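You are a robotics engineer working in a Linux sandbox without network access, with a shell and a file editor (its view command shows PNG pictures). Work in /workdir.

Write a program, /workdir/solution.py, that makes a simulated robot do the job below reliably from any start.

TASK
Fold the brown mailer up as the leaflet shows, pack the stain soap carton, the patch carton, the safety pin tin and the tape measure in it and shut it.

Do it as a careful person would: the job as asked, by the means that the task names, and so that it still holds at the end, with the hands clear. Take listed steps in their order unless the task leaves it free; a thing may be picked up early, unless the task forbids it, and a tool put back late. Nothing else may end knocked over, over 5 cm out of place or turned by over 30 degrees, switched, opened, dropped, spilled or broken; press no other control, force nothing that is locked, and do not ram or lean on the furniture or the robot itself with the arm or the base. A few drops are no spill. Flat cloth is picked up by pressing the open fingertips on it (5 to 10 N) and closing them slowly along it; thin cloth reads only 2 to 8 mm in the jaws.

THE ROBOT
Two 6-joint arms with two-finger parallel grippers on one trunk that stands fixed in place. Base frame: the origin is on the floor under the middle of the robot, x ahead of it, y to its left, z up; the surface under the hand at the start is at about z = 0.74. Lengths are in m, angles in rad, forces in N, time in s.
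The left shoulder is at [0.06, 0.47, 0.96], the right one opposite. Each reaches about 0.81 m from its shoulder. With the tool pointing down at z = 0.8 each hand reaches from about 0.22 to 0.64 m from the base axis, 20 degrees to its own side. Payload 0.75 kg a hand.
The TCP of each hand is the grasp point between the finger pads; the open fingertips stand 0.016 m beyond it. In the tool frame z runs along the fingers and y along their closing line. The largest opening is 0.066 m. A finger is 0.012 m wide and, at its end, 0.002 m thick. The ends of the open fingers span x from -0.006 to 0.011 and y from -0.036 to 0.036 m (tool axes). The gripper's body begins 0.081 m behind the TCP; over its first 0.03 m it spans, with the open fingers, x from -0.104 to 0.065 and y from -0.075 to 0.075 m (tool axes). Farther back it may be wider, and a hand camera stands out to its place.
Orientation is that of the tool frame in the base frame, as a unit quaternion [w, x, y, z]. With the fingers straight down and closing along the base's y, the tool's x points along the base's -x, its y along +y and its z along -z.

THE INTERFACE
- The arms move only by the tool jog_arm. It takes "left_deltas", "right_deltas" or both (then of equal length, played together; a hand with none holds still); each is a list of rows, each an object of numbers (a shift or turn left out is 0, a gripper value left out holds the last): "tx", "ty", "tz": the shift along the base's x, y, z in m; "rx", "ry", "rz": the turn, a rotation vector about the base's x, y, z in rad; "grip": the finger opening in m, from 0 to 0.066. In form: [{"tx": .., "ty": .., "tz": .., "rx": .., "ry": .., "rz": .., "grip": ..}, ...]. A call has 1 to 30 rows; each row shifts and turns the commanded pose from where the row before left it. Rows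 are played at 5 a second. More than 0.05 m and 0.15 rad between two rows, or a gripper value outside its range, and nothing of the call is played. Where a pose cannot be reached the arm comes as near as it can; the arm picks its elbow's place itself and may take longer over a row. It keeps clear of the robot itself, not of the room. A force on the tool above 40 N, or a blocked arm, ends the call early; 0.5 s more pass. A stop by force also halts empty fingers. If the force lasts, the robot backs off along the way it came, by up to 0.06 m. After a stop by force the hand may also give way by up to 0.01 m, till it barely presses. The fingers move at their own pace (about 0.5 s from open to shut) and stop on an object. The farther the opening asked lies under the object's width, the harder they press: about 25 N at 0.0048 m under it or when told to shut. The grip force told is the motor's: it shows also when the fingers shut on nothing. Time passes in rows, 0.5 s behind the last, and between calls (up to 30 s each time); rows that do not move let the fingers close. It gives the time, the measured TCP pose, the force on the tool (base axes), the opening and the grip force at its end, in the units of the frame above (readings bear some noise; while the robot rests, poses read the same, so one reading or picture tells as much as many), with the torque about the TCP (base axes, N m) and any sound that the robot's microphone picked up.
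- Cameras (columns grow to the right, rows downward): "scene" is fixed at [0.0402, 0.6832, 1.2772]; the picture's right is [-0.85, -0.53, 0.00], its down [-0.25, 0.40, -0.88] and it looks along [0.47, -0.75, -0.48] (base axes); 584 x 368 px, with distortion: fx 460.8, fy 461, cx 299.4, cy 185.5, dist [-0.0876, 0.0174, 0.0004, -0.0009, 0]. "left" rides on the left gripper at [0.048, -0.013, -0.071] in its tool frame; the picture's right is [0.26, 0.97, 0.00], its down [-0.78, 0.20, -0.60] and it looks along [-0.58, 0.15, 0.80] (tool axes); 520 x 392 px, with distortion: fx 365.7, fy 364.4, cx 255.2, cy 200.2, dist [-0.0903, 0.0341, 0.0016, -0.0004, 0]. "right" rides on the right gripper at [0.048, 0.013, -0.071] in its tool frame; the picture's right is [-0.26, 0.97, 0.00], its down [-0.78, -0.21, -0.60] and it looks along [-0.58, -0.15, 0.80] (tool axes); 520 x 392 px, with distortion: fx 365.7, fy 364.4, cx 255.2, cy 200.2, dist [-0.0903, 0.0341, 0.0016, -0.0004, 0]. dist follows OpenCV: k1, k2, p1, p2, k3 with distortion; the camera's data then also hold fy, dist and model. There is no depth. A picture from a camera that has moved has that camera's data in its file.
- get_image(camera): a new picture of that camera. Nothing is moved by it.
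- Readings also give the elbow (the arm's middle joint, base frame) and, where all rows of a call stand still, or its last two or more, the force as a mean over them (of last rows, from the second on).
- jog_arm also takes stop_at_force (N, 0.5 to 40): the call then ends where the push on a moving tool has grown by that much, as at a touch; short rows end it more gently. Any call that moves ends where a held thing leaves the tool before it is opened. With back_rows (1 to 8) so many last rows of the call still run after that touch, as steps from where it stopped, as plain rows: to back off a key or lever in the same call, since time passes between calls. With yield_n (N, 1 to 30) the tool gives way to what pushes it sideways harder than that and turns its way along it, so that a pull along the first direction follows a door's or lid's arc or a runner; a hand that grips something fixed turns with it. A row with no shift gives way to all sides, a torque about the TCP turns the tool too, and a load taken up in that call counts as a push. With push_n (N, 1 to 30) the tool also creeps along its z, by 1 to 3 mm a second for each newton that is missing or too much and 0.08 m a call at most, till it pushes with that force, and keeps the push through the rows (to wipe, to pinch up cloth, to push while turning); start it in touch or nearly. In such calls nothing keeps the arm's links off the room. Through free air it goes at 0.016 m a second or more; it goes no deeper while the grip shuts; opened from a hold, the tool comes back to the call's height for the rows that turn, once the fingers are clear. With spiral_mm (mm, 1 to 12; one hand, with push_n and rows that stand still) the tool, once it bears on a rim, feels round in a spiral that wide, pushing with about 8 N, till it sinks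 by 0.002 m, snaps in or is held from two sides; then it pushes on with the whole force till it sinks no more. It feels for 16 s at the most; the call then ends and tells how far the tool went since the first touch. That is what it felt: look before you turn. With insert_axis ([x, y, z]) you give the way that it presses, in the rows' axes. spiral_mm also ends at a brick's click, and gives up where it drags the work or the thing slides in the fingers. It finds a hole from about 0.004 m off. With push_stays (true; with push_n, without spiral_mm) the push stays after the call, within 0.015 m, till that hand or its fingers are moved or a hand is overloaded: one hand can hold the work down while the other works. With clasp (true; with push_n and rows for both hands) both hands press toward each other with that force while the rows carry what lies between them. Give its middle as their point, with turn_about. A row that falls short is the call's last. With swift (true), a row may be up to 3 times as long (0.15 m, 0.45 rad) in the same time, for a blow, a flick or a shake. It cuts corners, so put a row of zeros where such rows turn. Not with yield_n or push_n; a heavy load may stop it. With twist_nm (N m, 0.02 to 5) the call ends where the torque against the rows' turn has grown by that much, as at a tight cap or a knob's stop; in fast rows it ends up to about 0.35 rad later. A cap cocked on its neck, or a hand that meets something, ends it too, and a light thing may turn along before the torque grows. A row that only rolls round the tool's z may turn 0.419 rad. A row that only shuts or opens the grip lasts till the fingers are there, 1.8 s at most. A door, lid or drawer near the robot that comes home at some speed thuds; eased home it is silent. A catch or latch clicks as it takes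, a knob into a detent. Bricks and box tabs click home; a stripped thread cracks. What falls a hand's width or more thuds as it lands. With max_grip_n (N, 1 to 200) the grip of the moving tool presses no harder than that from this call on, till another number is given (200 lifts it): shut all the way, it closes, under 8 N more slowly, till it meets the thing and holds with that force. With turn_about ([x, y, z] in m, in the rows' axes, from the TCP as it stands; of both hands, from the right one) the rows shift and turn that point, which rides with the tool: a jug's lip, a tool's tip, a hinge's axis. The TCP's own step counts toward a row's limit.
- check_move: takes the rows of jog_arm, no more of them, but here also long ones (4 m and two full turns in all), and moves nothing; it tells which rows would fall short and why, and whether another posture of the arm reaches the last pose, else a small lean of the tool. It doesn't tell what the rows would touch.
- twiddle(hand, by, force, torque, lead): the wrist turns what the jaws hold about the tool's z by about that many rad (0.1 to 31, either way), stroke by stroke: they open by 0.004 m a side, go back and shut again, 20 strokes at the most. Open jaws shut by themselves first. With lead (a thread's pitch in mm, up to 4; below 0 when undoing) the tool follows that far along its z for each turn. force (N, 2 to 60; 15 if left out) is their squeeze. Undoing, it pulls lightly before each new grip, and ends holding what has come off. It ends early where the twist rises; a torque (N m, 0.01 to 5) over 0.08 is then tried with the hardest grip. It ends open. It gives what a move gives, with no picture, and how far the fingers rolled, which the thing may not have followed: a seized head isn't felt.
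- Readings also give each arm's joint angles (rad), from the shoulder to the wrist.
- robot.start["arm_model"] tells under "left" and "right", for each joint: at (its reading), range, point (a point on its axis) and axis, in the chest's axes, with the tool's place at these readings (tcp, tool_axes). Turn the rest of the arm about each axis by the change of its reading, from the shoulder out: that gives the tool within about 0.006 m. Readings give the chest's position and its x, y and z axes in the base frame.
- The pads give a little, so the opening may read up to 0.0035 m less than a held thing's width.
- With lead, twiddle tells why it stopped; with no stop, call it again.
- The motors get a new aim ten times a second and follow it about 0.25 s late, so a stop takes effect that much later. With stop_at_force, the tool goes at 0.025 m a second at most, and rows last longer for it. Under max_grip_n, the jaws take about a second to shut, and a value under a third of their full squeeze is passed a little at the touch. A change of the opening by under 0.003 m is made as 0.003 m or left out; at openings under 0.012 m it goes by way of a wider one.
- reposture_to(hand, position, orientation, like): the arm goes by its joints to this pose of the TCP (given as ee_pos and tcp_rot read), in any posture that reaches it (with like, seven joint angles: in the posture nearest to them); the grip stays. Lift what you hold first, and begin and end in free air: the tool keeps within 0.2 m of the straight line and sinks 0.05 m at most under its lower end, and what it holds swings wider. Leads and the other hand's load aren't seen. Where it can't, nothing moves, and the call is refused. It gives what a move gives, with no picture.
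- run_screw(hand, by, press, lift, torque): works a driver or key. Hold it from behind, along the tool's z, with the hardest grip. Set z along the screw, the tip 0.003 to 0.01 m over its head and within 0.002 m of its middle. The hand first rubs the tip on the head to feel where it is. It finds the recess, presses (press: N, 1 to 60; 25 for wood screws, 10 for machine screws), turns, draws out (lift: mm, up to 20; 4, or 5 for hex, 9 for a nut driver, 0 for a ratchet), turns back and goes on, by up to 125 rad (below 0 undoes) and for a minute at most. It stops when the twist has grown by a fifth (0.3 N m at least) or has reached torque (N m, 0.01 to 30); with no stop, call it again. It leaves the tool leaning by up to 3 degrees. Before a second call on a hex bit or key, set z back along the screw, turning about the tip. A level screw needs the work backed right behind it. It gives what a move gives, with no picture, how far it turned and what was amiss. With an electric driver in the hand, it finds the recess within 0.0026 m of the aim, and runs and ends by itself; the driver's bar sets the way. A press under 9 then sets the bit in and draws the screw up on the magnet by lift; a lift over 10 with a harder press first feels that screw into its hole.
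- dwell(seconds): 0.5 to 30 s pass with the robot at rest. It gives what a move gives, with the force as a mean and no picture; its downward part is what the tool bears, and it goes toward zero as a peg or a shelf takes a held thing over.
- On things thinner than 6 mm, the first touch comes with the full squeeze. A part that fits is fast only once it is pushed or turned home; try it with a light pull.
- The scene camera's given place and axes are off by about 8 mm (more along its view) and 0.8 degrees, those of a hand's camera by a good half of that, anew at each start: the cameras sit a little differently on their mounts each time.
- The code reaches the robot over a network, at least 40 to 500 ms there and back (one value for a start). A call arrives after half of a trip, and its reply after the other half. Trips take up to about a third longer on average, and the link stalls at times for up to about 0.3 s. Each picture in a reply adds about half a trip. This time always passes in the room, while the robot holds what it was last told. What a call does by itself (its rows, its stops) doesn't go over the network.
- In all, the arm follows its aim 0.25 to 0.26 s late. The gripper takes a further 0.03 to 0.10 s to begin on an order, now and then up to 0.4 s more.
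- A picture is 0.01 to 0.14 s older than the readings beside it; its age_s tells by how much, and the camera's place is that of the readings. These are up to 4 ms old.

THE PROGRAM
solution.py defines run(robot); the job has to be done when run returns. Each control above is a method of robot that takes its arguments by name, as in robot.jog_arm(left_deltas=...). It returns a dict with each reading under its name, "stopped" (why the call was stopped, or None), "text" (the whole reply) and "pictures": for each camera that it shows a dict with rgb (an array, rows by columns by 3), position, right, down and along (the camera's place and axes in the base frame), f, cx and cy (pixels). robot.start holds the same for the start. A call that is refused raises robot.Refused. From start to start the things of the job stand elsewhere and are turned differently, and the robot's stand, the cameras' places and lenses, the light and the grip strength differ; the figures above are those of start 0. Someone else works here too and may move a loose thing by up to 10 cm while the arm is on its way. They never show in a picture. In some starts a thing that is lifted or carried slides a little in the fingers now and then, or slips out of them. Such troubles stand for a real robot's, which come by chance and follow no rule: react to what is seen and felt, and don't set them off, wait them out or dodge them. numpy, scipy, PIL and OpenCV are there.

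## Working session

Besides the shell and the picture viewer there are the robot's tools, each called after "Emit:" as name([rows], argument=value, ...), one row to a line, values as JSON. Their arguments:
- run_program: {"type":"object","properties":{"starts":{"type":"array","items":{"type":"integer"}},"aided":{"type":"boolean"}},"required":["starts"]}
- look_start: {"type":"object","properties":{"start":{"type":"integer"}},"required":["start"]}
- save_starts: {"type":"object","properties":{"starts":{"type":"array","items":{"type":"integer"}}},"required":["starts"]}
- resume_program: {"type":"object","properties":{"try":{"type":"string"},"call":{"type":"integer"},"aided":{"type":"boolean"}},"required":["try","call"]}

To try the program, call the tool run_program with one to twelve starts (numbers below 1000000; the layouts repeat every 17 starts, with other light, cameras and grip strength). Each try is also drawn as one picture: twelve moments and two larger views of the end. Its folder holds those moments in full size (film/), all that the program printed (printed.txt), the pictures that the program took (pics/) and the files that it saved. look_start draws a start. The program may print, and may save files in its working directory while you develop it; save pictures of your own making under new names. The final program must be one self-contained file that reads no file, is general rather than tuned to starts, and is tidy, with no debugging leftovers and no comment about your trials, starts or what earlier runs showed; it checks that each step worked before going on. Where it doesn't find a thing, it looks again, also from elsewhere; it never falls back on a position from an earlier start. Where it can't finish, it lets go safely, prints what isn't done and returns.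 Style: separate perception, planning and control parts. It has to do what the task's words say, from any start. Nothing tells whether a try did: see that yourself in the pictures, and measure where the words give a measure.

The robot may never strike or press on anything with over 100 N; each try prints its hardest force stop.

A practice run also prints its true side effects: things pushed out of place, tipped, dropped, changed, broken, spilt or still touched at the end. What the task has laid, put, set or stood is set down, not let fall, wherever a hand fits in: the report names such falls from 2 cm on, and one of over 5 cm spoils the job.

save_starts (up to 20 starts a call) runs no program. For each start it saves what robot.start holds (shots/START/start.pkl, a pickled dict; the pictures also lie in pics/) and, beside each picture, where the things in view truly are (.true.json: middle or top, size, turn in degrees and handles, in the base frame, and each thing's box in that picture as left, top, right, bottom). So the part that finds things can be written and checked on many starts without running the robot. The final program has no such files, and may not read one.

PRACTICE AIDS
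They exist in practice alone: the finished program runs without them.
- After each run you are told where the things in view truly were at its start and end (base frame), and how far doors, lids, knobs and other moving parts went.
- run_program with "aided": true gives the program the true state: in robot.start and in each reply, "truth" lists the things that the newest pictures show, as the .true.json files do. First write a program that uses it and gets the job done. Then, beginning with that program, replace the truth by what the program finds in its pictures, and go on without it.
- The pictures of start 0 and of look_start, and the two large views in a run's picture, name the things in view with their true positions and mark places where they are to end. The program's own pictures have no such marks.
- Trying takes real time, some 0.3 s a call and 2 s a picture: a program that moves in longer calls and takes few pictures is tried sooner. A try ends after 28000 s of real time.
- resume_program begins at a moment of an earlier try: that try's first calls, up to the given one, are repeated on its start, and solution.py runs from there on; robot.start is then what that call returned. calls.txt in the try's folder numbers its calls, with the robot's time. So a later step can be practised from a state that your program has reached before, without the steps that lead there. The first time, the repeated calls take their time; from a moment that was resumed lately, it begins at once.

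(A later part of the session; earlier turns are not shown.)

```bash
cd /workdir && cat src/d_skills.py
```

```text
from c_control import *


# =====================================================================================================
# Planning, first part: skills that are told in the mailer's frame.
# =====================================================================================================

OPEN = 66.0

# Camera place (x, y, height), the spot on the blank that it looks at (u, v), and the heading of the picture's down.
CALIBRATION_VIEWS = {
    "left": [(340, 70, 240, 20, 60, 0), (310, 180, 170, 20, 0, -90), (280, 350, 300, 40, -60, -105), (330, 100, 230, 100, 60, -135),
             (240, 100, 290, 80, -20, -150), (430, 140, 220, 40, 60, -120), (510, 80, 210, 180, -120, -120),
             (290, 310, 190, 140, 40, 60), (270, 40, 210, 20, -100, 0), (510, 230, 320, 160, 100, 90), (460, 30, 230, 40, 100, 105)],
    "right": [(390, -210, 260, 180, -80, -15), (330, -360, 210, 120, -100, 105), (260, -340, 260, 140, 0, 120),
              (260, -370, 230, 100, 0, 75), (270, -550, 190, 120, 20, -60), (280, -310, 270, 20, 80, -90),
              (510, -210, 320, 180, 80, -90), (500, -240, 240, 40, 80, -105), (470, -540, 180, 60, 100, -180),
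              (270, -550, 280, 0, -40, -150), (280, -490, 350, 140, 40, -165)],
}


class Skills:
    def __init__(self, robot):
        self.hands = Hands(robot)
        self.eyes = Eyes(robot, self.hands.arms)
        self.mailer, self.doubts, self.holds = Mailer(310, -170, 0), np.ones(3 + len(CREASES)), {}

    def move(self, aims, **options):
        return self.hands.move(aims, **options)

    # ----- looking

    @staticmethod
    def viewpoint(hand, place, target, down=None):
        """The aim that puts a hand's camera at a place, looking at a target."""
        offset, slant = camera_mount(hand)
        axes = tool_axes(target - place, heading(bearing(target - place) if down is None else down)) @ slant.T
        return Aim(place - axes @ offset, axes, grip=OPEN, by_joints=True)

    def park(self, hand, away=400):
        return self.viewpoint(hand, self.mailer.origin + (-40, SIDE[hand] * away, 300), self.mailer.at(20, SIDE[hand] * 40, 20))

    def calibrate(self):
        """Finds the flat blank, and learns from many pictures of it where the arms and cameras really are."""
        for attempt in range(3):
            views = [self.eyes.view(camera, (10, 1 if camera == "scene" else 3)) for camera in CAMERAS]
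            self.mailer = search_table(views, Mailer(310, -170, 0), 175 + 70 * attempt, 45)
            sightings = {hand: [] for hand in HANDS}
            for pair in zip(*CALIBRATION_VIEWS.values()):
                aims = {hand: self.viewpoint(hand, np.array([x, y, TABLE + z]), self.mailer.at(u, v), down)
                        for hand, (x, y, z, u, v, down) in zip(HANDS, pair)}
                aims = {hand: [aim] for hand, aim in aims.items() if self.hands[hand].reaches(aim)}
                if aims:
                    self.move(aims, wait=0.2, free=aims)
                for hand in aims:
                    sightings[hand].append(self.eyes.sighting(hand, self.mailer))
            self.move({hand: [self.park(hand)] for hand in HANDS}, free=HANDS)
            blank = self.eyes.calibrate(sightings, self.mailer)
            if blank:
                self.mailer = blank
                return
        raise Trouble("the flat mailer was not found")

    def expect(self, folds, doubt=8):
        self.mailer = self.mailer.but(folds)
        for name in folds:
            self.doubts[3 + CREASES.index(name)] = doubt

    def look(self, drift=3):
        """Brings the mailer's state up to date. It may have drifted by some mm, or somebody may have moved it."""
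        views = [self.eyes.view(camera, (2.5, 0.8) if camera in self.holds else (1.5, 0.2) if camera == "scene" else (0.7, 0.2)) for camera in CAMERAS]
        doubts = np.hypot(self.doubts, np.r_[drift, drift, drift / 2, np.full(len(CREASES), 1.0)])
        self.mailer, self.doubts, agreed = track_mailer(views, self.mailer, doubts)
        return agreed

    def approach(self, hand, way):
        """Goes a way that ends short of the mailer, and again if a look from there shows the mailer elsewhere."""
        for _ in range(3):
            aims = way()
            self.move({hand: aims}, free=[hand])
            self.look()
            if np.linalg.norm(way()[-1].place - aims[-1].place) < 12:
                return

    # ----- poses

    def tool(self, lean, toward, closing=None):
        """Tool axes that point down, leaning toward a heading in the mailer's frame."""
        yaw = self.mailer.yaw
        closing = toward + 90 if closing is None else closing
        return tool_axes(sin(lean) * heading(yaw + toward) - cos(lean) * UP, heading(yaw + closing))

    def lean_to_reach(self, hand, place, toward, least):
        """The smallest lean with which the arm is not stretched out at the place."""
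        for lean in range(least, 60):
            if self.hands[hand].stretch(Aim(place, self.tool(lean, toward), fingertip())) < 578:
                break
        return lean

    def rise(self, hand, height, grip=None):
        """The aim straight above the hand, with its fingertips at a height over the table."""
        place, axes = self.hands[hand].pose(self.hands[hand].goal)
        place = place + axes @ fingertip()
        return Aim(np.r_[place[:2], max(place[2], TABLE + height)], axes, fingertip(), grip)

    def over(self, hand, u, v, w):
        return Aim(self.mailer.at(u, v, w), self.tool(0, 0), fingertip(), by_joints=True)

    # ----- holding the mailer down

    def hold_way(self, hand, u, v, toward, lean=0, opening=50, over=60, closing=None, w=CARD):
        """The way to a spot just over the place where two fingertips are to hold the mailer down."""
        place = self.mailer.at(u, v, w)
        axes = self.tool(self.lean_to_reach(hand, place, toward, lean), toward, closing)
        self.holds[hand] = place, axes
        return [Aim(place - over / -axes[2, 2] * axes[:, 2], axes, fingertip(), opening, by_joints=True),
                Aim(place + 14 * UP, axes, fingertip(), pace=30)]

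    def pressing(self, hand, force=15, push=np.zeros(3), pace=8):
        place, axes = self.holds[hand]
        return Aim(place, axes, fingertip(), push=push - force * UP, pace=pace)

    def press_way(self, hand, force=18):
        return [self.pressing(hand, 0), self.pressing(hand, force)]

    def unhold_way(self, hand, height=60):
        place, axes = self.holds.pop(hand)
        return [Aim(place + 10 * UP, axes, fingertip(), pace=10), Aim(place - height / -axes[2, 2] * axes[:, 2], axes, fingertip())]

    def drag(self, u, v, x, y, yaw):
        """The right fingertips press on the mailer and slide it towards a new place."""
        self.move({"right": self.hold_way("right", u, v, 45, opening=OPEN, closing=90) + self.press_way("right", 8)})
        (place, axes), start = self.holds["right"], self.mailer
        self.mailer = Mailer(x, y, yaw, start.folds)
        self.holds["right"] = self.mailer.at(u, v, CARD), self.mailer.axes @ start.axes.T @ axes
        self.move({"right": [self.pressing("right", 8, 4 * unit(self.holds["right"][0] - place), 15), self.pressing("right", 8)]})
        self.move({"right": self.unhold_way("right", 100)}, free=["right"])
        self.look(25)

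    # ----- getting a flat flap off the table

    def pry_aim(self, panel, edge, side, span, finger, tilt, opening, grip=None, up=0, force=0, heel=None, **how):
        out = self.mailer.along(0, side)
        heel = self.mailer.on(panel, *edge, CARD) - span * out if heel is None else heel
        axes = turn(cross(out, UP) * tilt * DEG) @ tool_axes(-UP, finger * out)
        return Aim(heel + up * UP, axes, fingertip(opening, -finger), grip, -force * UP, **how)

    def pry(self, panel, edge, depth, angle=45, gap=7, force=14):
        """One right fingertip (the heel) presses at a flat side flap's crease, the other (the toe) squeezes its edge,
        and the hand tilts. The crease keeps the flap off the table afterwards."""
        arm, side, span = self.hands["right"], np.sign(edge[1]), min(depth + 1, OPEN - gap)
        wide, heel = span + gap, None

        def aim(*where, **how):
            return self.pry_aim(panel, edge, side, span, side, *where, heel=heel, **how)

        self.approach("right", lambda: [aim(1, wide, wide, 75, by_joints=True)])
        self.move({"right": [aim(1, wide, up=10, pace=30), aim(1, wide, pace=6), aim(1, wide, force=force)]}, max_grip_n=8)
        heel = arm.where(fingertip(wide, -side))
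        self.move({"right": [Aim(heel + self.mailer.along(0, side * wide, -CARD), aim(-6, wide).axes, fingertip(wide, side),
                                 push=-force * UP, twist=0.06, leaning=True)]})
        level = 0.4 - (heel[2] - arm.where(fingertip(wide, side))[2]) / wide / DEG
        self.move({"right": [aim(level, wide, force=force, twist=0.04, leaning=True), aim(level, wide, force=force, leaning=True),
                             aim(level, span - 3, span - 16, force=force, leaning=True)]}, wait=0.8)
        caught = arm.opening
        heel = arm.where(fingertip(caught, -side))
        self.move({"right": [aim(2, caught, force=force, twist=0.04, leaning=True), aim(angle, caught, force=force, twist=0.11)]}, wait=0.2)
        held = arm.opening > caught - 3.5
        self.move({"right": [aim(0.6 * angle, caught, force=3), aim(0.6 * angle, wide, wide, 1), Grip(wide),
                             aim(0.6 * angle, wide, up=8), aim(0.6 * angle, wide, up=60)]}, free=["right"])
        self.expect({panel: 0.55 * (angle - 9.5) * held})
        self.look()
```

```bash
cd /workdir && sed -n 1,200p src/e_steps.py
```

```text
from d_skills import *


# =====================================================================================================
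# Planning, second part: the steps of the job.
# =====================================================================================================

WING_EDGE = (210, -147)


class Job(Skills):
    def __init__(self, robot):
        super().__init__(robot)
        self.goods, self.board_edge, self.lane, self.packed = {}, None, None, []

    # ----- the goods' whereabouts

    def survey(self):
        self.move({"left": [self.viewpoint("left", self.mailer.origin + (-10, 350, 340), self.mailer.origin + (90, 350, 0), 0)]}, free=["left"])
        self.goods = self.see_goods()
        self.board_edge = min(place[1] for place, _ in self.goods.values()) - 43
        self.lane = min(-200, self.board_edge - 264)

    # ----- back and front wall

    def wing_pinch(self, back, wing, away=0, grip=None, tilt=0, lid=None, **how):
        """The right hand's aim with the right wing between its fingers, for given folds of the back wall and
        the wing, and with the base tilted about the front crease."""
        state = self.mailer.but({"back": back, "lid": min(back, 8) if lid is None else lid, "right wing": wing})
        axes, pivot, swing = state.frames()["right wing"][0], state.at(-WALL_U, 0), turn(state.along(0, -tilt * DEG))
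        place = pivot + swing @ (state.on("right wing", 210, -129 - away) - pivot)
        return Aim(place, swing @ tool_axes(axes[:, 1], -axes[:, 2]), fingertip(), grip, **how)

    def bring_wing_in_reach(self):
        for _ in range(4):
            if self.hands["right"].stretch(self.pry_aim("right wing", WING_EDGE, -1, 56, -1, 45, 54)) < 588:
                return
            x, y = self.mailer.origin[:2]
            self.drag(70, -10, np.clip(x, 250, 320), max(y - 110, self.lane - 20), -4)

    def take_wing(self):
        self.bring_wing_in_reach()
        self.pry("right wing", WING_EDGE, 55)
        self.approach("right", lambda: [self.rise("right", 110), self.wing_pinch(0, 42, 45, 56, by_joints=True)])
        self.move({"right": [self.wing_pinch(0, 42, 16), self.wing_pinch(0, 42, pace=10), Grip(0)]}, max_grip_n=200)

    def raise_lid(self):
        """With the wing in its fingers, the right hand brings the blank into the lane and lifts the lid."""
        self.mailer = Mailer(max(self.mailer.origin[0], 295), self.lane, 0, self.mailer.folds)
        self.move({"right": [self.wing_pinch(0, 42)]}, pace=20)
        self.expect({"right wing": 42})
        self.look(6)
        self.move({"left": self.hold_way("left", -10, 60, -70) + self.press_way("left")})
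        self.move({"right": [self.wing_pinch(*folds) for folds in ((10, 36), (25, 28), (40, 20), (60, 10), (82, 0))]}, pace=30, wait=1)
        self.move({"right": [self.wing_pinch(62, 5), self.wing_pinch(40, 10, lid=3)]}, pace=30)
        self.move({"left": self.unhold_way("left")}, free=["left"])
        self.mailer = Mailer(388, self.lane, 0, self.mailer.folds)
        self.move({"right": [self.wing_pinch(40, 10, lid=3)]}, pace=20)
        self.expect({"back": 40, "lid": 3, "right wing": 10}, 5)
        self.look(6)

    def crease_front_wall(self):
        self.move({"left": self.hold_way("left", -105, 40, -90, opening=20) + self.press_way("left")})
        self.move({"right": [self.wing_pinch(42, 10 - tilt / 5, tilt=tilt, lid=5) for tilt in (10, 20, 30, 40, 52)]}, pace=30, wait=1)
        self.move({"right": [self.wing_pinch(40, 10 - tilt / 5, tilt=tilt, lid=3) for tilt in (40, 26)]}, pace=30)
        self.move({"left": self.unhold_way("left", 90)}, free=["left"])
        self.move({"right": [self.wing_pinch(38, 10 - tilt / 5, tilt=tilt, lid=2) for tilt in (13, 0)]}, pace=30)
        self.expect({"front": 20, "back": 38}, 6)
        self.look(5)

    def overfold_back_wall(self):
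        self.move({"left": self.hold_way("left", 0, 158, -90, 38, OPEN, 90) + self.press_way("left")})
        self.move({"right": [self.wing_pinch(back, 10 - (back - 40) / 4.5) for back in np.linspace(50, 150, 8)]}, pace=30, wait=4.6)
        self.move({"right": [self.wing_pinch(back, -8, lid=(back - 90) / 8) for back in (135, 120, 105, 90)]
                   + [Grip(40), self.wing_pinch(90, -8, 60, lid=0)]}, pace=30, free=["right"])
        self.move({"left": self.unhold_way("left", 80) + [self.park("left")], "right": [self.over("right", -35, -200, 100)]}, free=HANDS)
        self.expect({"back": 84, "lid": 3, "right wing": 0}, 7)
        self.look(5)

    def pry_side_walls(self):
        self.pry("right inner", (-36, -234.2), 61)
        self.move({"right": [self.over("right", -45, -100, 100), self.over("right", -45, 100, 100)]})
        self.pry("left inner", (-36, 234.2), 61)

    def overfold_front_wall(self):
        def aim(fold, reach, lean, opening, forward=0, up=0, **how):
            axes = self.tool(lean, 0, 0)
            edge = self.mailer.but({"front": fold}).on("front", -WALL_U - reach, -28, 0)
            return Aim(edge + self.mailer.along(forward, 0, up), axes, fingertip(opening, -1), opening, **how)

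        def on_edge(fold, forward, **how):
            return aim(fold, WALL_HEIGHT, 10, 58, forward + 2.5, -15, **how)
        self.move({"right": [self.over("right", -60, -28, 90)]})
        self.approach("right", lambda: [aim(self.mailer.folds["front"], WALL_HEIGHT, 10, 58, -10, 50, by_joints=True)])
        start, push = self.mailer.folds["front"], self.mailer.along(3, 0, 0)
        self.move({"right": [on_edge(start, -9)], "left": self.hold_way("left", 37, 80, -66, 34, 26, 70) + self.press_way("left")}, free=["right"])
        self.move({"right": [on_edge(fold, 1, pace=10, push=push) for fold in (start, 35, 50)] + [on_edge(70, 1, push=push)]
                   + [aim(fold, 50, 10, opening, push=push) for fold, opening in ((90, 58), (110, 58), (142, 40))]}, pace=16, wait=2.6)
        self.move({"right": [aim(120, 56, 10, 40), aim(100, 62, 10, 40, up=10), aim(90, 62, 10, 40, -10, 35)]}, pace=20, free=["right"])
        self.expect({"front": 76}, 10)

    # ----- ears and side walls

    def fold_ears(self, hand):
        s = SIDE[hand]
        self.move({hand: [Aim(self.mailer.at(-30, s * 230, 110), self.tool(40, -s * 90), fingertip(), OPEN, by_joints=True)]}, free=[hand])
        self.look()
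        for wall, end in (("back", 1), ("front", -1)):
            ear = f"{hand} {wall} ear"

            def aim(fold, off=0, up=0, force=0, reach=42, **how):
                axes, origin = self.mailer.but({ear: fold}).frames()[ear]
                place = origin + axes @ (end * (WALL_U + 36), s * (EAR_V + reach), -2 - off)
                slew = np.interp(fold, (0, 100, 160), (-6, -6, 16))
                return Aim(place + up * UP, self.tool(55, -s * (90 - end * slew)), fingertip(), 0, force * axes[:, 2], **how)
            self.move({hand: [aim(0, 18).drawn_back(90), aim(0, 18)]}, free=[hand])
            self.move({hand: [aim(fold, force=1.5) for fold in (0, 20, 40, 60, 75, 90, 110, 125, 140, 160)]}, pace=15, wait=2)
            self.move({hand: [aim(125, 4), aim(95, 8), aim(90, 30, 20), aim(90, 75, 70)]}, pace=30, free=[hand])
            self.expect({ear: 84})
            self.look()

    def fold_all_ears(self):
        self.move({"right": [self.rise("right", 130)]})
        self.fold_ears("right")
        self.move({"right": self.hold_way("right", 0, -150, 90, 25, 40) + self.press_way("right"), "left": self.unhold_way("left", 90)}, free=["left"])
        self.fold_ears("left")

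    def square_walls(self):
        """The left fingers lie across the top edges of the left ears, press and close, which draws both walls upright."""
        def aim(opening, w, force=0, **how):
            return Aim(self.mailer.at(0, EAR_V - 16, w), self.tool(68, -90), (8, 0, 16), opening, -force * UP, **how)
        self.move({"left": [aim(OPEN, 85).drawn_back(70), aim(OPEN, 85), aim(OPEN, 74, pace=15)]}, free=["left"])
        self.move({"left": [aim(OPEN, 64, 0, pace=6), aim(OPEN, 63, 5)]}, max_grip_n=200)
        self.move({"left": [aim(opening, np.interp(opening, (4, 30, OPEN), (46, 54, 63)), 7) for opening in np.linspace(60, 4, 9)] + [aim(4, 46, 12)]})
        self.holds["left"] = self.mailer.at(0, EAR_V - 16, 46), self.tool(68, -90)
        self.move({"right": self.unhold_way("right", 70)}, free=["right"])
        self.expect({"front": 89, "back": 89}, 4)

    def at_side(self, hand, inward, w, lean=0, opening=0, grip=None, finger=1, **how):
        """An aim at the hand's side wall: the inner (1) or outer (-1) finger's tip, inward of that wall's crease."""
        s = SIDE[hand]
        axes = turn(self.mailer.along(0, -15 * DEG)) @ self.tool(lean, -s * 90, 90)
        return Aim(self.mailer.at(-32, s * (OUTER_V - inward), w), axes, fingertip(opening, -s * finger), opening if grip is None else grip, **how)

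    def on_inner_wall(self, hand, top, inner, reach, lean, spread, force=0, finger=1):
        """A fingertip on the inner wall. The outer finger pushes with the hand opened by spread; where the inner
        finger pushes, the outer one stays outside the wall by spread."""
        swing = top + inner
        inward = 6.8 * sin(top) + reach * sin(swing) - 2 * cos(swing)
        w = 64.5 + 6.8 * cos(top) + reach * cos(swing) + 2 * sin(swing)
        push = self.mailer.along(0, -SIDE[hand] * force * cos(swing), -force * sin(swing))
        opening = min((inward + 2 + spread) / cos(lean), OPEN) if finger == 1 else spread
        return self.at_side(hand, inward, w, lean, opening, finger=finger, push=push)

    def under_side_wall(self, hand, fold, lean, force):
        push = self.mailer.along(0, -SIDE[hand] * force * sin(fold), force * cos(fold))
        return self.at_side(hand, -57 * cos(fold) - 2 * sin(fold), 1.5 + 57 * sin(fold) - 2 * cos(fold), lean, OPEN, finger=-1, push=push)

    def raise_side_wall(self, hand):
        """The outer finger's pad gets under the flap's edge, lifts it, and goes on in under the outer wall."""
        def aim(inward, w, lean, **how):
            return self.at_side(hand, inward, w, lean, OPEN, finger=-1, **how)

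        def edge():
            _, v, w = self.mailer.local(self.mailer.on(f"{hand} inner", -32, SIDE[hand] * 234.2, 0))
            return OUTER_V - abs(v), w
        self.approach(hand, lambda: [self.rise(hand, 90), aim(edge()[0] - 8, 3, 36).drawn_back(70)])
        self.move({hand: [aim(edge()[0] - 8, 3, 36)]}, free=[hand])
        touch = edge()[0] + 0.72 * (edge()[1] - 3)
        self.move({hand: [aim(touch + 2, 3, 36, pace=10), aim(touch + 10, 14, 39), aim(touch + 22, 20, 43), aim(-80, 14, 46), aim(-62, 8, 48)]
                   + [self.under_side_wall(hand, *stage) for stage in ((10, 48, 2), (20, 48, 4), (35, 48, 4), (50, 50, 3), (70, 50, 3), (88, 52, 3))]},
                  pace=14, max_grip_n=200)
        self.expect({f"{hand} outer": 87, f"{hand} front ear": 89, f"{hand} back ear": 89}, 4)
        self.expect({f"{hand} top": 3, f"{hand} inner": self.mailer.folds[f"{hand} inner"]}, 4)
        self.look()

    def roll_side_wall(self, hand):
        def aim(*where, **how):
            return self.at_side(hand, *where, **how)

        past_the_edge = (0, 15, 8, 56, OPEN, 2), (5, 25, 14, 60, OPEN, 3), (10, 28, 14, 65, OPEN, 3)
        top_strip = (0, 25, 14, 44, 16, 1.5), (12, 27, 14, 42, 14, 4), (25, 28, 14, 39, 12, 4), (45, 30, 14, 35, 8, 4), (65, 32, 14, 28, 5, 4), (85, 35, 15, 20, 3, 4)
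        inner_wall = (85, 50, 25, 14, 2, 3), (85, 62, 36, 7, 2, 3), (85, 70, 46, 2, 2, 3)
        self.move({hand: [self.on_inner_wall(hand, *stage, finger=-1) for stage in past_the_edge]}, pace=20)
        self.move({hand: [Grip(0), aim(-8, 106, 58), aim(-28, 88, 48), aim(-10, 85, 46)]}, pace=20)
        self.expect({f"{hand} outer": 80, f"{hand} top": 5, f"{hand} inner": 20})
        self.look()
        self.move({hand: [self.on_inner_wall(hand, *stage) for stage in top_strip]}, pace=20)
        self.move({hand: [self.on_inner_wall(hand, *stage) for stage in inner_wall] + [aim(30, 10, 0, 33, pace=6, push=-2 * UP)]}, pace=10, wait=0.2)
        self.expect({f"{hand} outer": 89, f"{hand} top": 75, f"{hand} inner": 80}, 2)
        self.look()
        return self.latch_side_wall(hand)

    def latch_side_wall(self, hand):
        """A low pinch draws the inner wall's foot over the floor to its slots. Lighter fingers that slide down pull the tabs in."""
        def pinch(w, force=0, **how):
            return self.at_side(hand, 8.3, w, 0, 10, 0, push=-force * UP, **how)

        self.move({hand: [self.at_side(hand, opening - 1.5, w, -2, opening) for opening, w in ((27, 11), (22, 12), (17, 13), (13, 14))]
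                   + [pinch(14), Grip(0)]}, max_grip_n=200)
```

```bash
cd /workdir && sed -n 200,400p src/e_steps.py
```

```text
                   + [pinch(14), Grip(0)]}, max_grip_n=200)
        self.expect({f"{hand} outer": 89.6, f"{hand} top": 81, f"{hand} inner": 98, "front": 89.5, "back": 89.5}, 0.5)
        self.look()
        for attempt in range(3):
            heard = self.move({hand: [pinch(14), pinch(13, 16), pinch(7, 19, pace=3)]}, max_grip_n=8)
            heard += self.move({hand: [pinch(10)]})
            if "click" in heard:
                return
            self.move({hand: [self.at_side(hand, 13, 10, 0, 16), self.at_side(hand, 13, 20, 0, 16, pace=6), pinch(20), Grip(0)]}, max_grip_n=200)
        raise Trouble(f"the {hand} wall's tabs did not click")

    def let_go_of_ears(self):
        place, axes = self.holds.pop("left")
        inward = self.mailer.along(0, -10)
        self.move({"left": [Aim(place + inward, axes, (8, 0, 16), push=-8 * UP, pace=5), Aim(place + inward + 12 * UP, axes, (8, 0, 16), pace=8),
                            Aim(place + 50 * UP, axes, (8, 0, 16)).drawn_back(60, False)]}, free=["left"])

    def slide_to(self, x, y, others=lambda: {}):
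        """The right hand, pinching its side wall, slides the mailer to a new place."""
        self.mailer = Mailer(x, y, 0, self.mailer.folds)
        self.move({"right": [self.at_side("right", 8.3, 12, 0, 10, 0)]} | others(), pace=20, max_grip_n=200)
        self.look(4)

    def take_wall(self):
        self.approach("right", lambda: [self.at_side("right", 15, 95, 0, 24, by_joints=True)])
        self.move({"right": [self.at_side("right", 15, 85, 0, 24), self.at_side("right", 15, 14, 0, 24, pace=25)]}, free=["right"])
        self.move({"right": [self.at_side("right", 8.3, 13, 0, 10, 0), Grip(0)]}, max_grip_n=200)

    def let_go_of_wall(self, hand):
        self.move({hand: [Grip(24), self.at_side(hand, 15, 40, 0, 24), self.at_side(hand, 15, 100, 0, 24)]}, free=[hand])

    def close_right_side(self):
        self.square_walls()
        self.raise_side_wall("right")
        self.roll_side_wall("right")
        self.let_go_of_ears()

    def close_left_side(self):
        self.slide_to(self.mailer.origin[0], min(self.lane, self.mailer.origin[1]))
        self.raise_side_wall("left")
        self.slide_to(375, min(-145, self.board_edge - 130), lambda: {"left": [self.under_side_wall("left", 88, 52, 3)]})
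        self.roll_side_wall("left")
        self.let_go_of_wall("left")
        self.let_go_of_wall("right")

    # ----- packing

    def beside(self):
        return Aim(self.mailer.at(-40, 215, 120), self.tool(10, 0, -90), fingertip(), by_joints=True)

    def take(self, name, lean):
        """Lifts one of the goods. Gives the middle of its underside in the tool's frame."""
        arm = self.hands["left"]

        def aim(up, grip=None, **how):
            place, yaw = self.goods[name]
            return Aim(place + up * UP, turn(heading(yaw - 90) * lean * DEG) @ tool_axes(-UP, heading(yaw - 90)), fingertip(), grip, **how)
        self.move({"left": [self.rise("left", 100), self.beside(), aim(80, OPEN, by_joints=True)]}, free=["left"])
        self.goods |= self.see_goods()
        self.move({"left": [aim(30)]}, free=["left"])
        self.see_goods()
        self.move({"left": [aim(9, pace=12), aim(9), Grip(0)]}, max_grip_n=7)
        tcp, held = arm.pose()
        self.move({"left": [aim(30, pace=15), aim(80), self.beside()]}, free=["left"])
        self.see_goods()
        return (self.goods.pop(name)[0] - tcp) @ held

    def put(self, name, foot, u, v, tilt, lean):
        """Sets the held thing down in the mailer. The hand tilts away from a side wall that is near, and where it
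        has to tilt more to reach, it keeps farther from the left wall."""
        arm, width = self.hands["left"], GOODS[name][1]

        def aim(up, grip=None, **how):
            for slant in range(tilt, 40):
                axes = turn(self.mailer.along(-slant * DEG, 0)) @ turn(self.mailer.along(0, -lean * DEG)) @ self.tool(0, 0, -90)
                place = self.mailer.at(u, min(v, 90 - width / 2 - 52 * np.tan((22 + slant) * DEG)), CARD + width / 2 * abs(sin(slant)))
                if arm.stretch(Aim(place, axes, foot)) < 584:
                    break
            return Aim(place + self.mailer.along(0, up * sin(slant) / 3, up), axes, foot, grip, **how)
        self.approach("left", lambda: [aim(95, by_joints=True)])
        self.move({"left": [aim(25, pace=25), aim(1, pace=10), aim(1)]}, wait=0.2)
        self.move({"left": [Grip(arm.opening + 5), aim(25, pace=12), aim(95)]}, free=["left"])

    def pack(self):
        for name, *slot in (("patch carton", 6, 52, -6, 18), ("tape measure", 32, -56, 17, 24),
                            ("safety pin tin", -24, -56, 17, 4), ("stain soap carton", 4, -5, 0, 12)):
            foot = self.take(name, slot[3])
            place = 346, min(-45, self.board_edge - 112)
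            if np.linalg.norm(self.mailer.origin[:2] - place) > 15:
                self.take_wall()
                self.slide_to(*place)
                self.let_go_of_wall("right")
                self.move({"right": [self.park("right", 330)]}, free=["right"])
            self.put(name, foot, *slot)
        self.move({"left": [self.viewpoint("left", self.mailer.at(-40, 60, 260), self.mailer.at(0, -30), -90)]}, free=["left"])
        self.see_goods()
        self.move({"left": [self.park("left", 300)]}, free=["left"])
        self.look()

    # ----- shutting

    def lid_at(self, lid, tuck=0):
        return self.mailer.but({"back": 90, "lid": lid, "tuck": tuck})

    def lid_slant(self):
        return self.mailer.folds["lid"] + self.mailer.folds["back"] - 90

    def on_wing(self, hand, lid, wing, grip, lean=22, **how):
        s = SIDE[hand]
        axes, origin = self.mailer.but({"back": np.interp(lid, (5, 20), (86, 90)), "lid": lid, f"{hand} wing": wing}).frames()[f"{hand} wing"]
        return Aim(origin + axes @ (LID_U + 92, s * (WING_V + 33), CARD / 2), axes @ tool_axes((-cos(lean), -s * sin(lean), 0), -s * UP), fingertip(), grip, **how)

    def off_wing(self, hand):
        s = SIDE[hand]
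        return [Grip(14), self.on_wing(hand, 44, 91, 14, 18).drawn_back(50, False),
                Aim(self.mailer.at(-40, 190 * s, 180), self.tool(55, -s * 55), fingertip(), 44, by_joints=True)]

    def fold_wings(self):
        lid = self.lid_slant() + 4
        self.move({hand: [self.on_wing(hand, lid, 0, 40).drawn_back(55), self.on_wing(hand, lid, 0, 40, pace=25)] for hand in HANDS}, free=HANDS)
        self.move({hand: [Grip(0)] + [self.on_wing(hand, 2, wing, 0) for wing in (15, 35, 55, 75, 96)] for hand in HANDS}, pace=20, twist=0.11, max_grip_n=200)
        self.expect({"lid": 0, "left wing": 95, "right wing": 95}, 4)
        self.look(4)
        self.move({hand: [self.on_wing(hand, lid, wing, 0, lean) for lid, wing, lean in ((12, 96, 22), (25, 94, 22), (44, 91, 18))] for hand in HANDS}, pace=15)
        self.expect({"lid": 39, "left wing": 89, "right wing": 89}, 4)

    def on_tuck(self, lid, tuck, grip, **how):
        axes, origin = self.lid_at(lid, tuck).frames()["tuck"]
        return Aim(origin + axes @ (TUCK_U + 29, -72, CARD / 2), axes @ tool_axes((-cos(76), sin(76), 0), -UP), fingertip(), grip, **how)

    def bend_tuck(self):
        """The right hand takes the tuck by its end, the left one holds the mailer down, and the tuck is turned over."""
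        self.move({"right": self.off_wing("right")})
        self.approach("right", lambda: [self.on_tuck(self.lid_slant(), 0, 44).drawn_back(60)])
        lid = self.lid_slant()
        self.move({"right": [self.on_tuck(lid, 0, 44).drawn_back(28, False), self.on_tuck(lid, 0, 44, pace=15), Grip(0)]}, max_grip_n=200)
        self.move({"left": self.off_wing("left")}, free=["left"])
        self.look()
        self.move({"left": self.hold_way("left", -22, 98, -90, 36, OPEN, closing=180, w=68)}, free=["left"])
        self.move({"left": self.press_way("left", 20)})
        self.move({"right": [self.on_tuck(*folds, 0) for folds in ((50, 5), (60, 15), (56, 40), (50, 65), (45, 85), (42, 97))]}, pace=15, wait=1.6)
        self.move({"right": [self.on_tuck(42, 75, 0), self.on_tuck(42, 56, 0), Grip(30), self.on_tuck(42, 56, 30).drawn_back(50, False)]}, free=["right"])
        self.expect({"lid": 39, "tuck": 50}, 6)
        self.look()

    def over_lid(self, lean):
        """The right tool's axes for work on the tuck: it closes along u and leans towards the lid's hinge."""
        return turn(self.mailer.along(0, -lean * DEG)) @ self.tool(18, 90, 180)

    def round_tuck(self, lid, tuck, reach, off=0, force=0, **how):
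        """The right hand's front fingertip on the tuck, reach from its crease. The hand leans so that the rear
        fingertip touches the lid once the tuck is folded in far enough."""
        span = 56
        axes = self.over_lid(lid - 88 + np.arcsin((reach + 2) * sin(max(tuck, 112)) / span) / DEG)
        touch = self.lid_at(lid, tuck).on("tuck", TUCK_U + reach, -5, 0)
        return Aim(touch - off * axes[:, 2], axes, fingertip(span, 1), span, -force * UP, **how)

    def tuck_in(self):
        """One fingertip folds the tuck under while the other lowers the lid, and goes on to press it home."""
        self.approach("right", lambda: [self.rise("right", 230), self.round_tuck(self.lid_slant(), self.mailer.folds["tuck"], 40, 50, by_joints=True)])
        lid, tuck = self.lid_slant(), self.mailer.folds["tuck"]
        self.move({"right": [self.round_tuck(lid, tuck, 40, 10)]}, free=["right"])
        self.move({"right": [self.round_tuck(lid, fold, 40, force=2) for fold in (tuck, 70, 85, 100, 117)]}, pace=12)
        self.move({"right": [self.round_tuck(*stage, force=2) for stage in ((50, 119, 40), (60, 119, 40), (66, 116, 40), (72, 112, 38))]}, pace=11, twist=0.08)
        self.expect({"lid": 71, "tuck": 106}, 5)
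        self.look()
        axes, origin = self.lid_at(70).frames()["lid"]
        reach = ((self.hands["right"].where(fingertip(56, -1)) - origin) @ axes)[0]

        def on_lid(lid, lean, force, opening=OPEN, up=0, **how):
            return Aim(self.lid_at(lid).on("lid", reach, -5, 0) + up * UP, self.over_lid(lean), fingertip(opening, -1), opening, -force * UP, **how)
        self.move({"right": [on_lid(72, 22, 3, 61), on_lid(74, 16, 4), on_lid(77, 2, 5), on_lid(83, -5, 6), on_lid(90, -6, 8), on_lid(90, -4, 16)]}, pace=8, twist=0.08, wait=1)
        self.move({"right": [on_lid(90, -4, 0), on_lid(90, -4, 0, up=10, pace=5), on_lid(90, -4, 0, up=60)]}, free=["right"])
        self.move({"right": [self.park("right", 300)], "left": self.unhold_way("left") + [self.park("left", 300)]}, free=HANDS)
        self.expect({"lid": 90, "tuck": 89}, 4)
        self.look()

    def stages(self):
        return (self.calibrate, self.survey, self.take_wing, self.raise_lid, self.crease_front_wall, self.overfold_back_wall,
                self.pry_side_walls, self.overfold_front_wall, self.fold_all_ears, self.close_right_side, self.close_left_side,
                self.pack, self.fold_wings, self.bend_tuck, self.tuck_in)
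```

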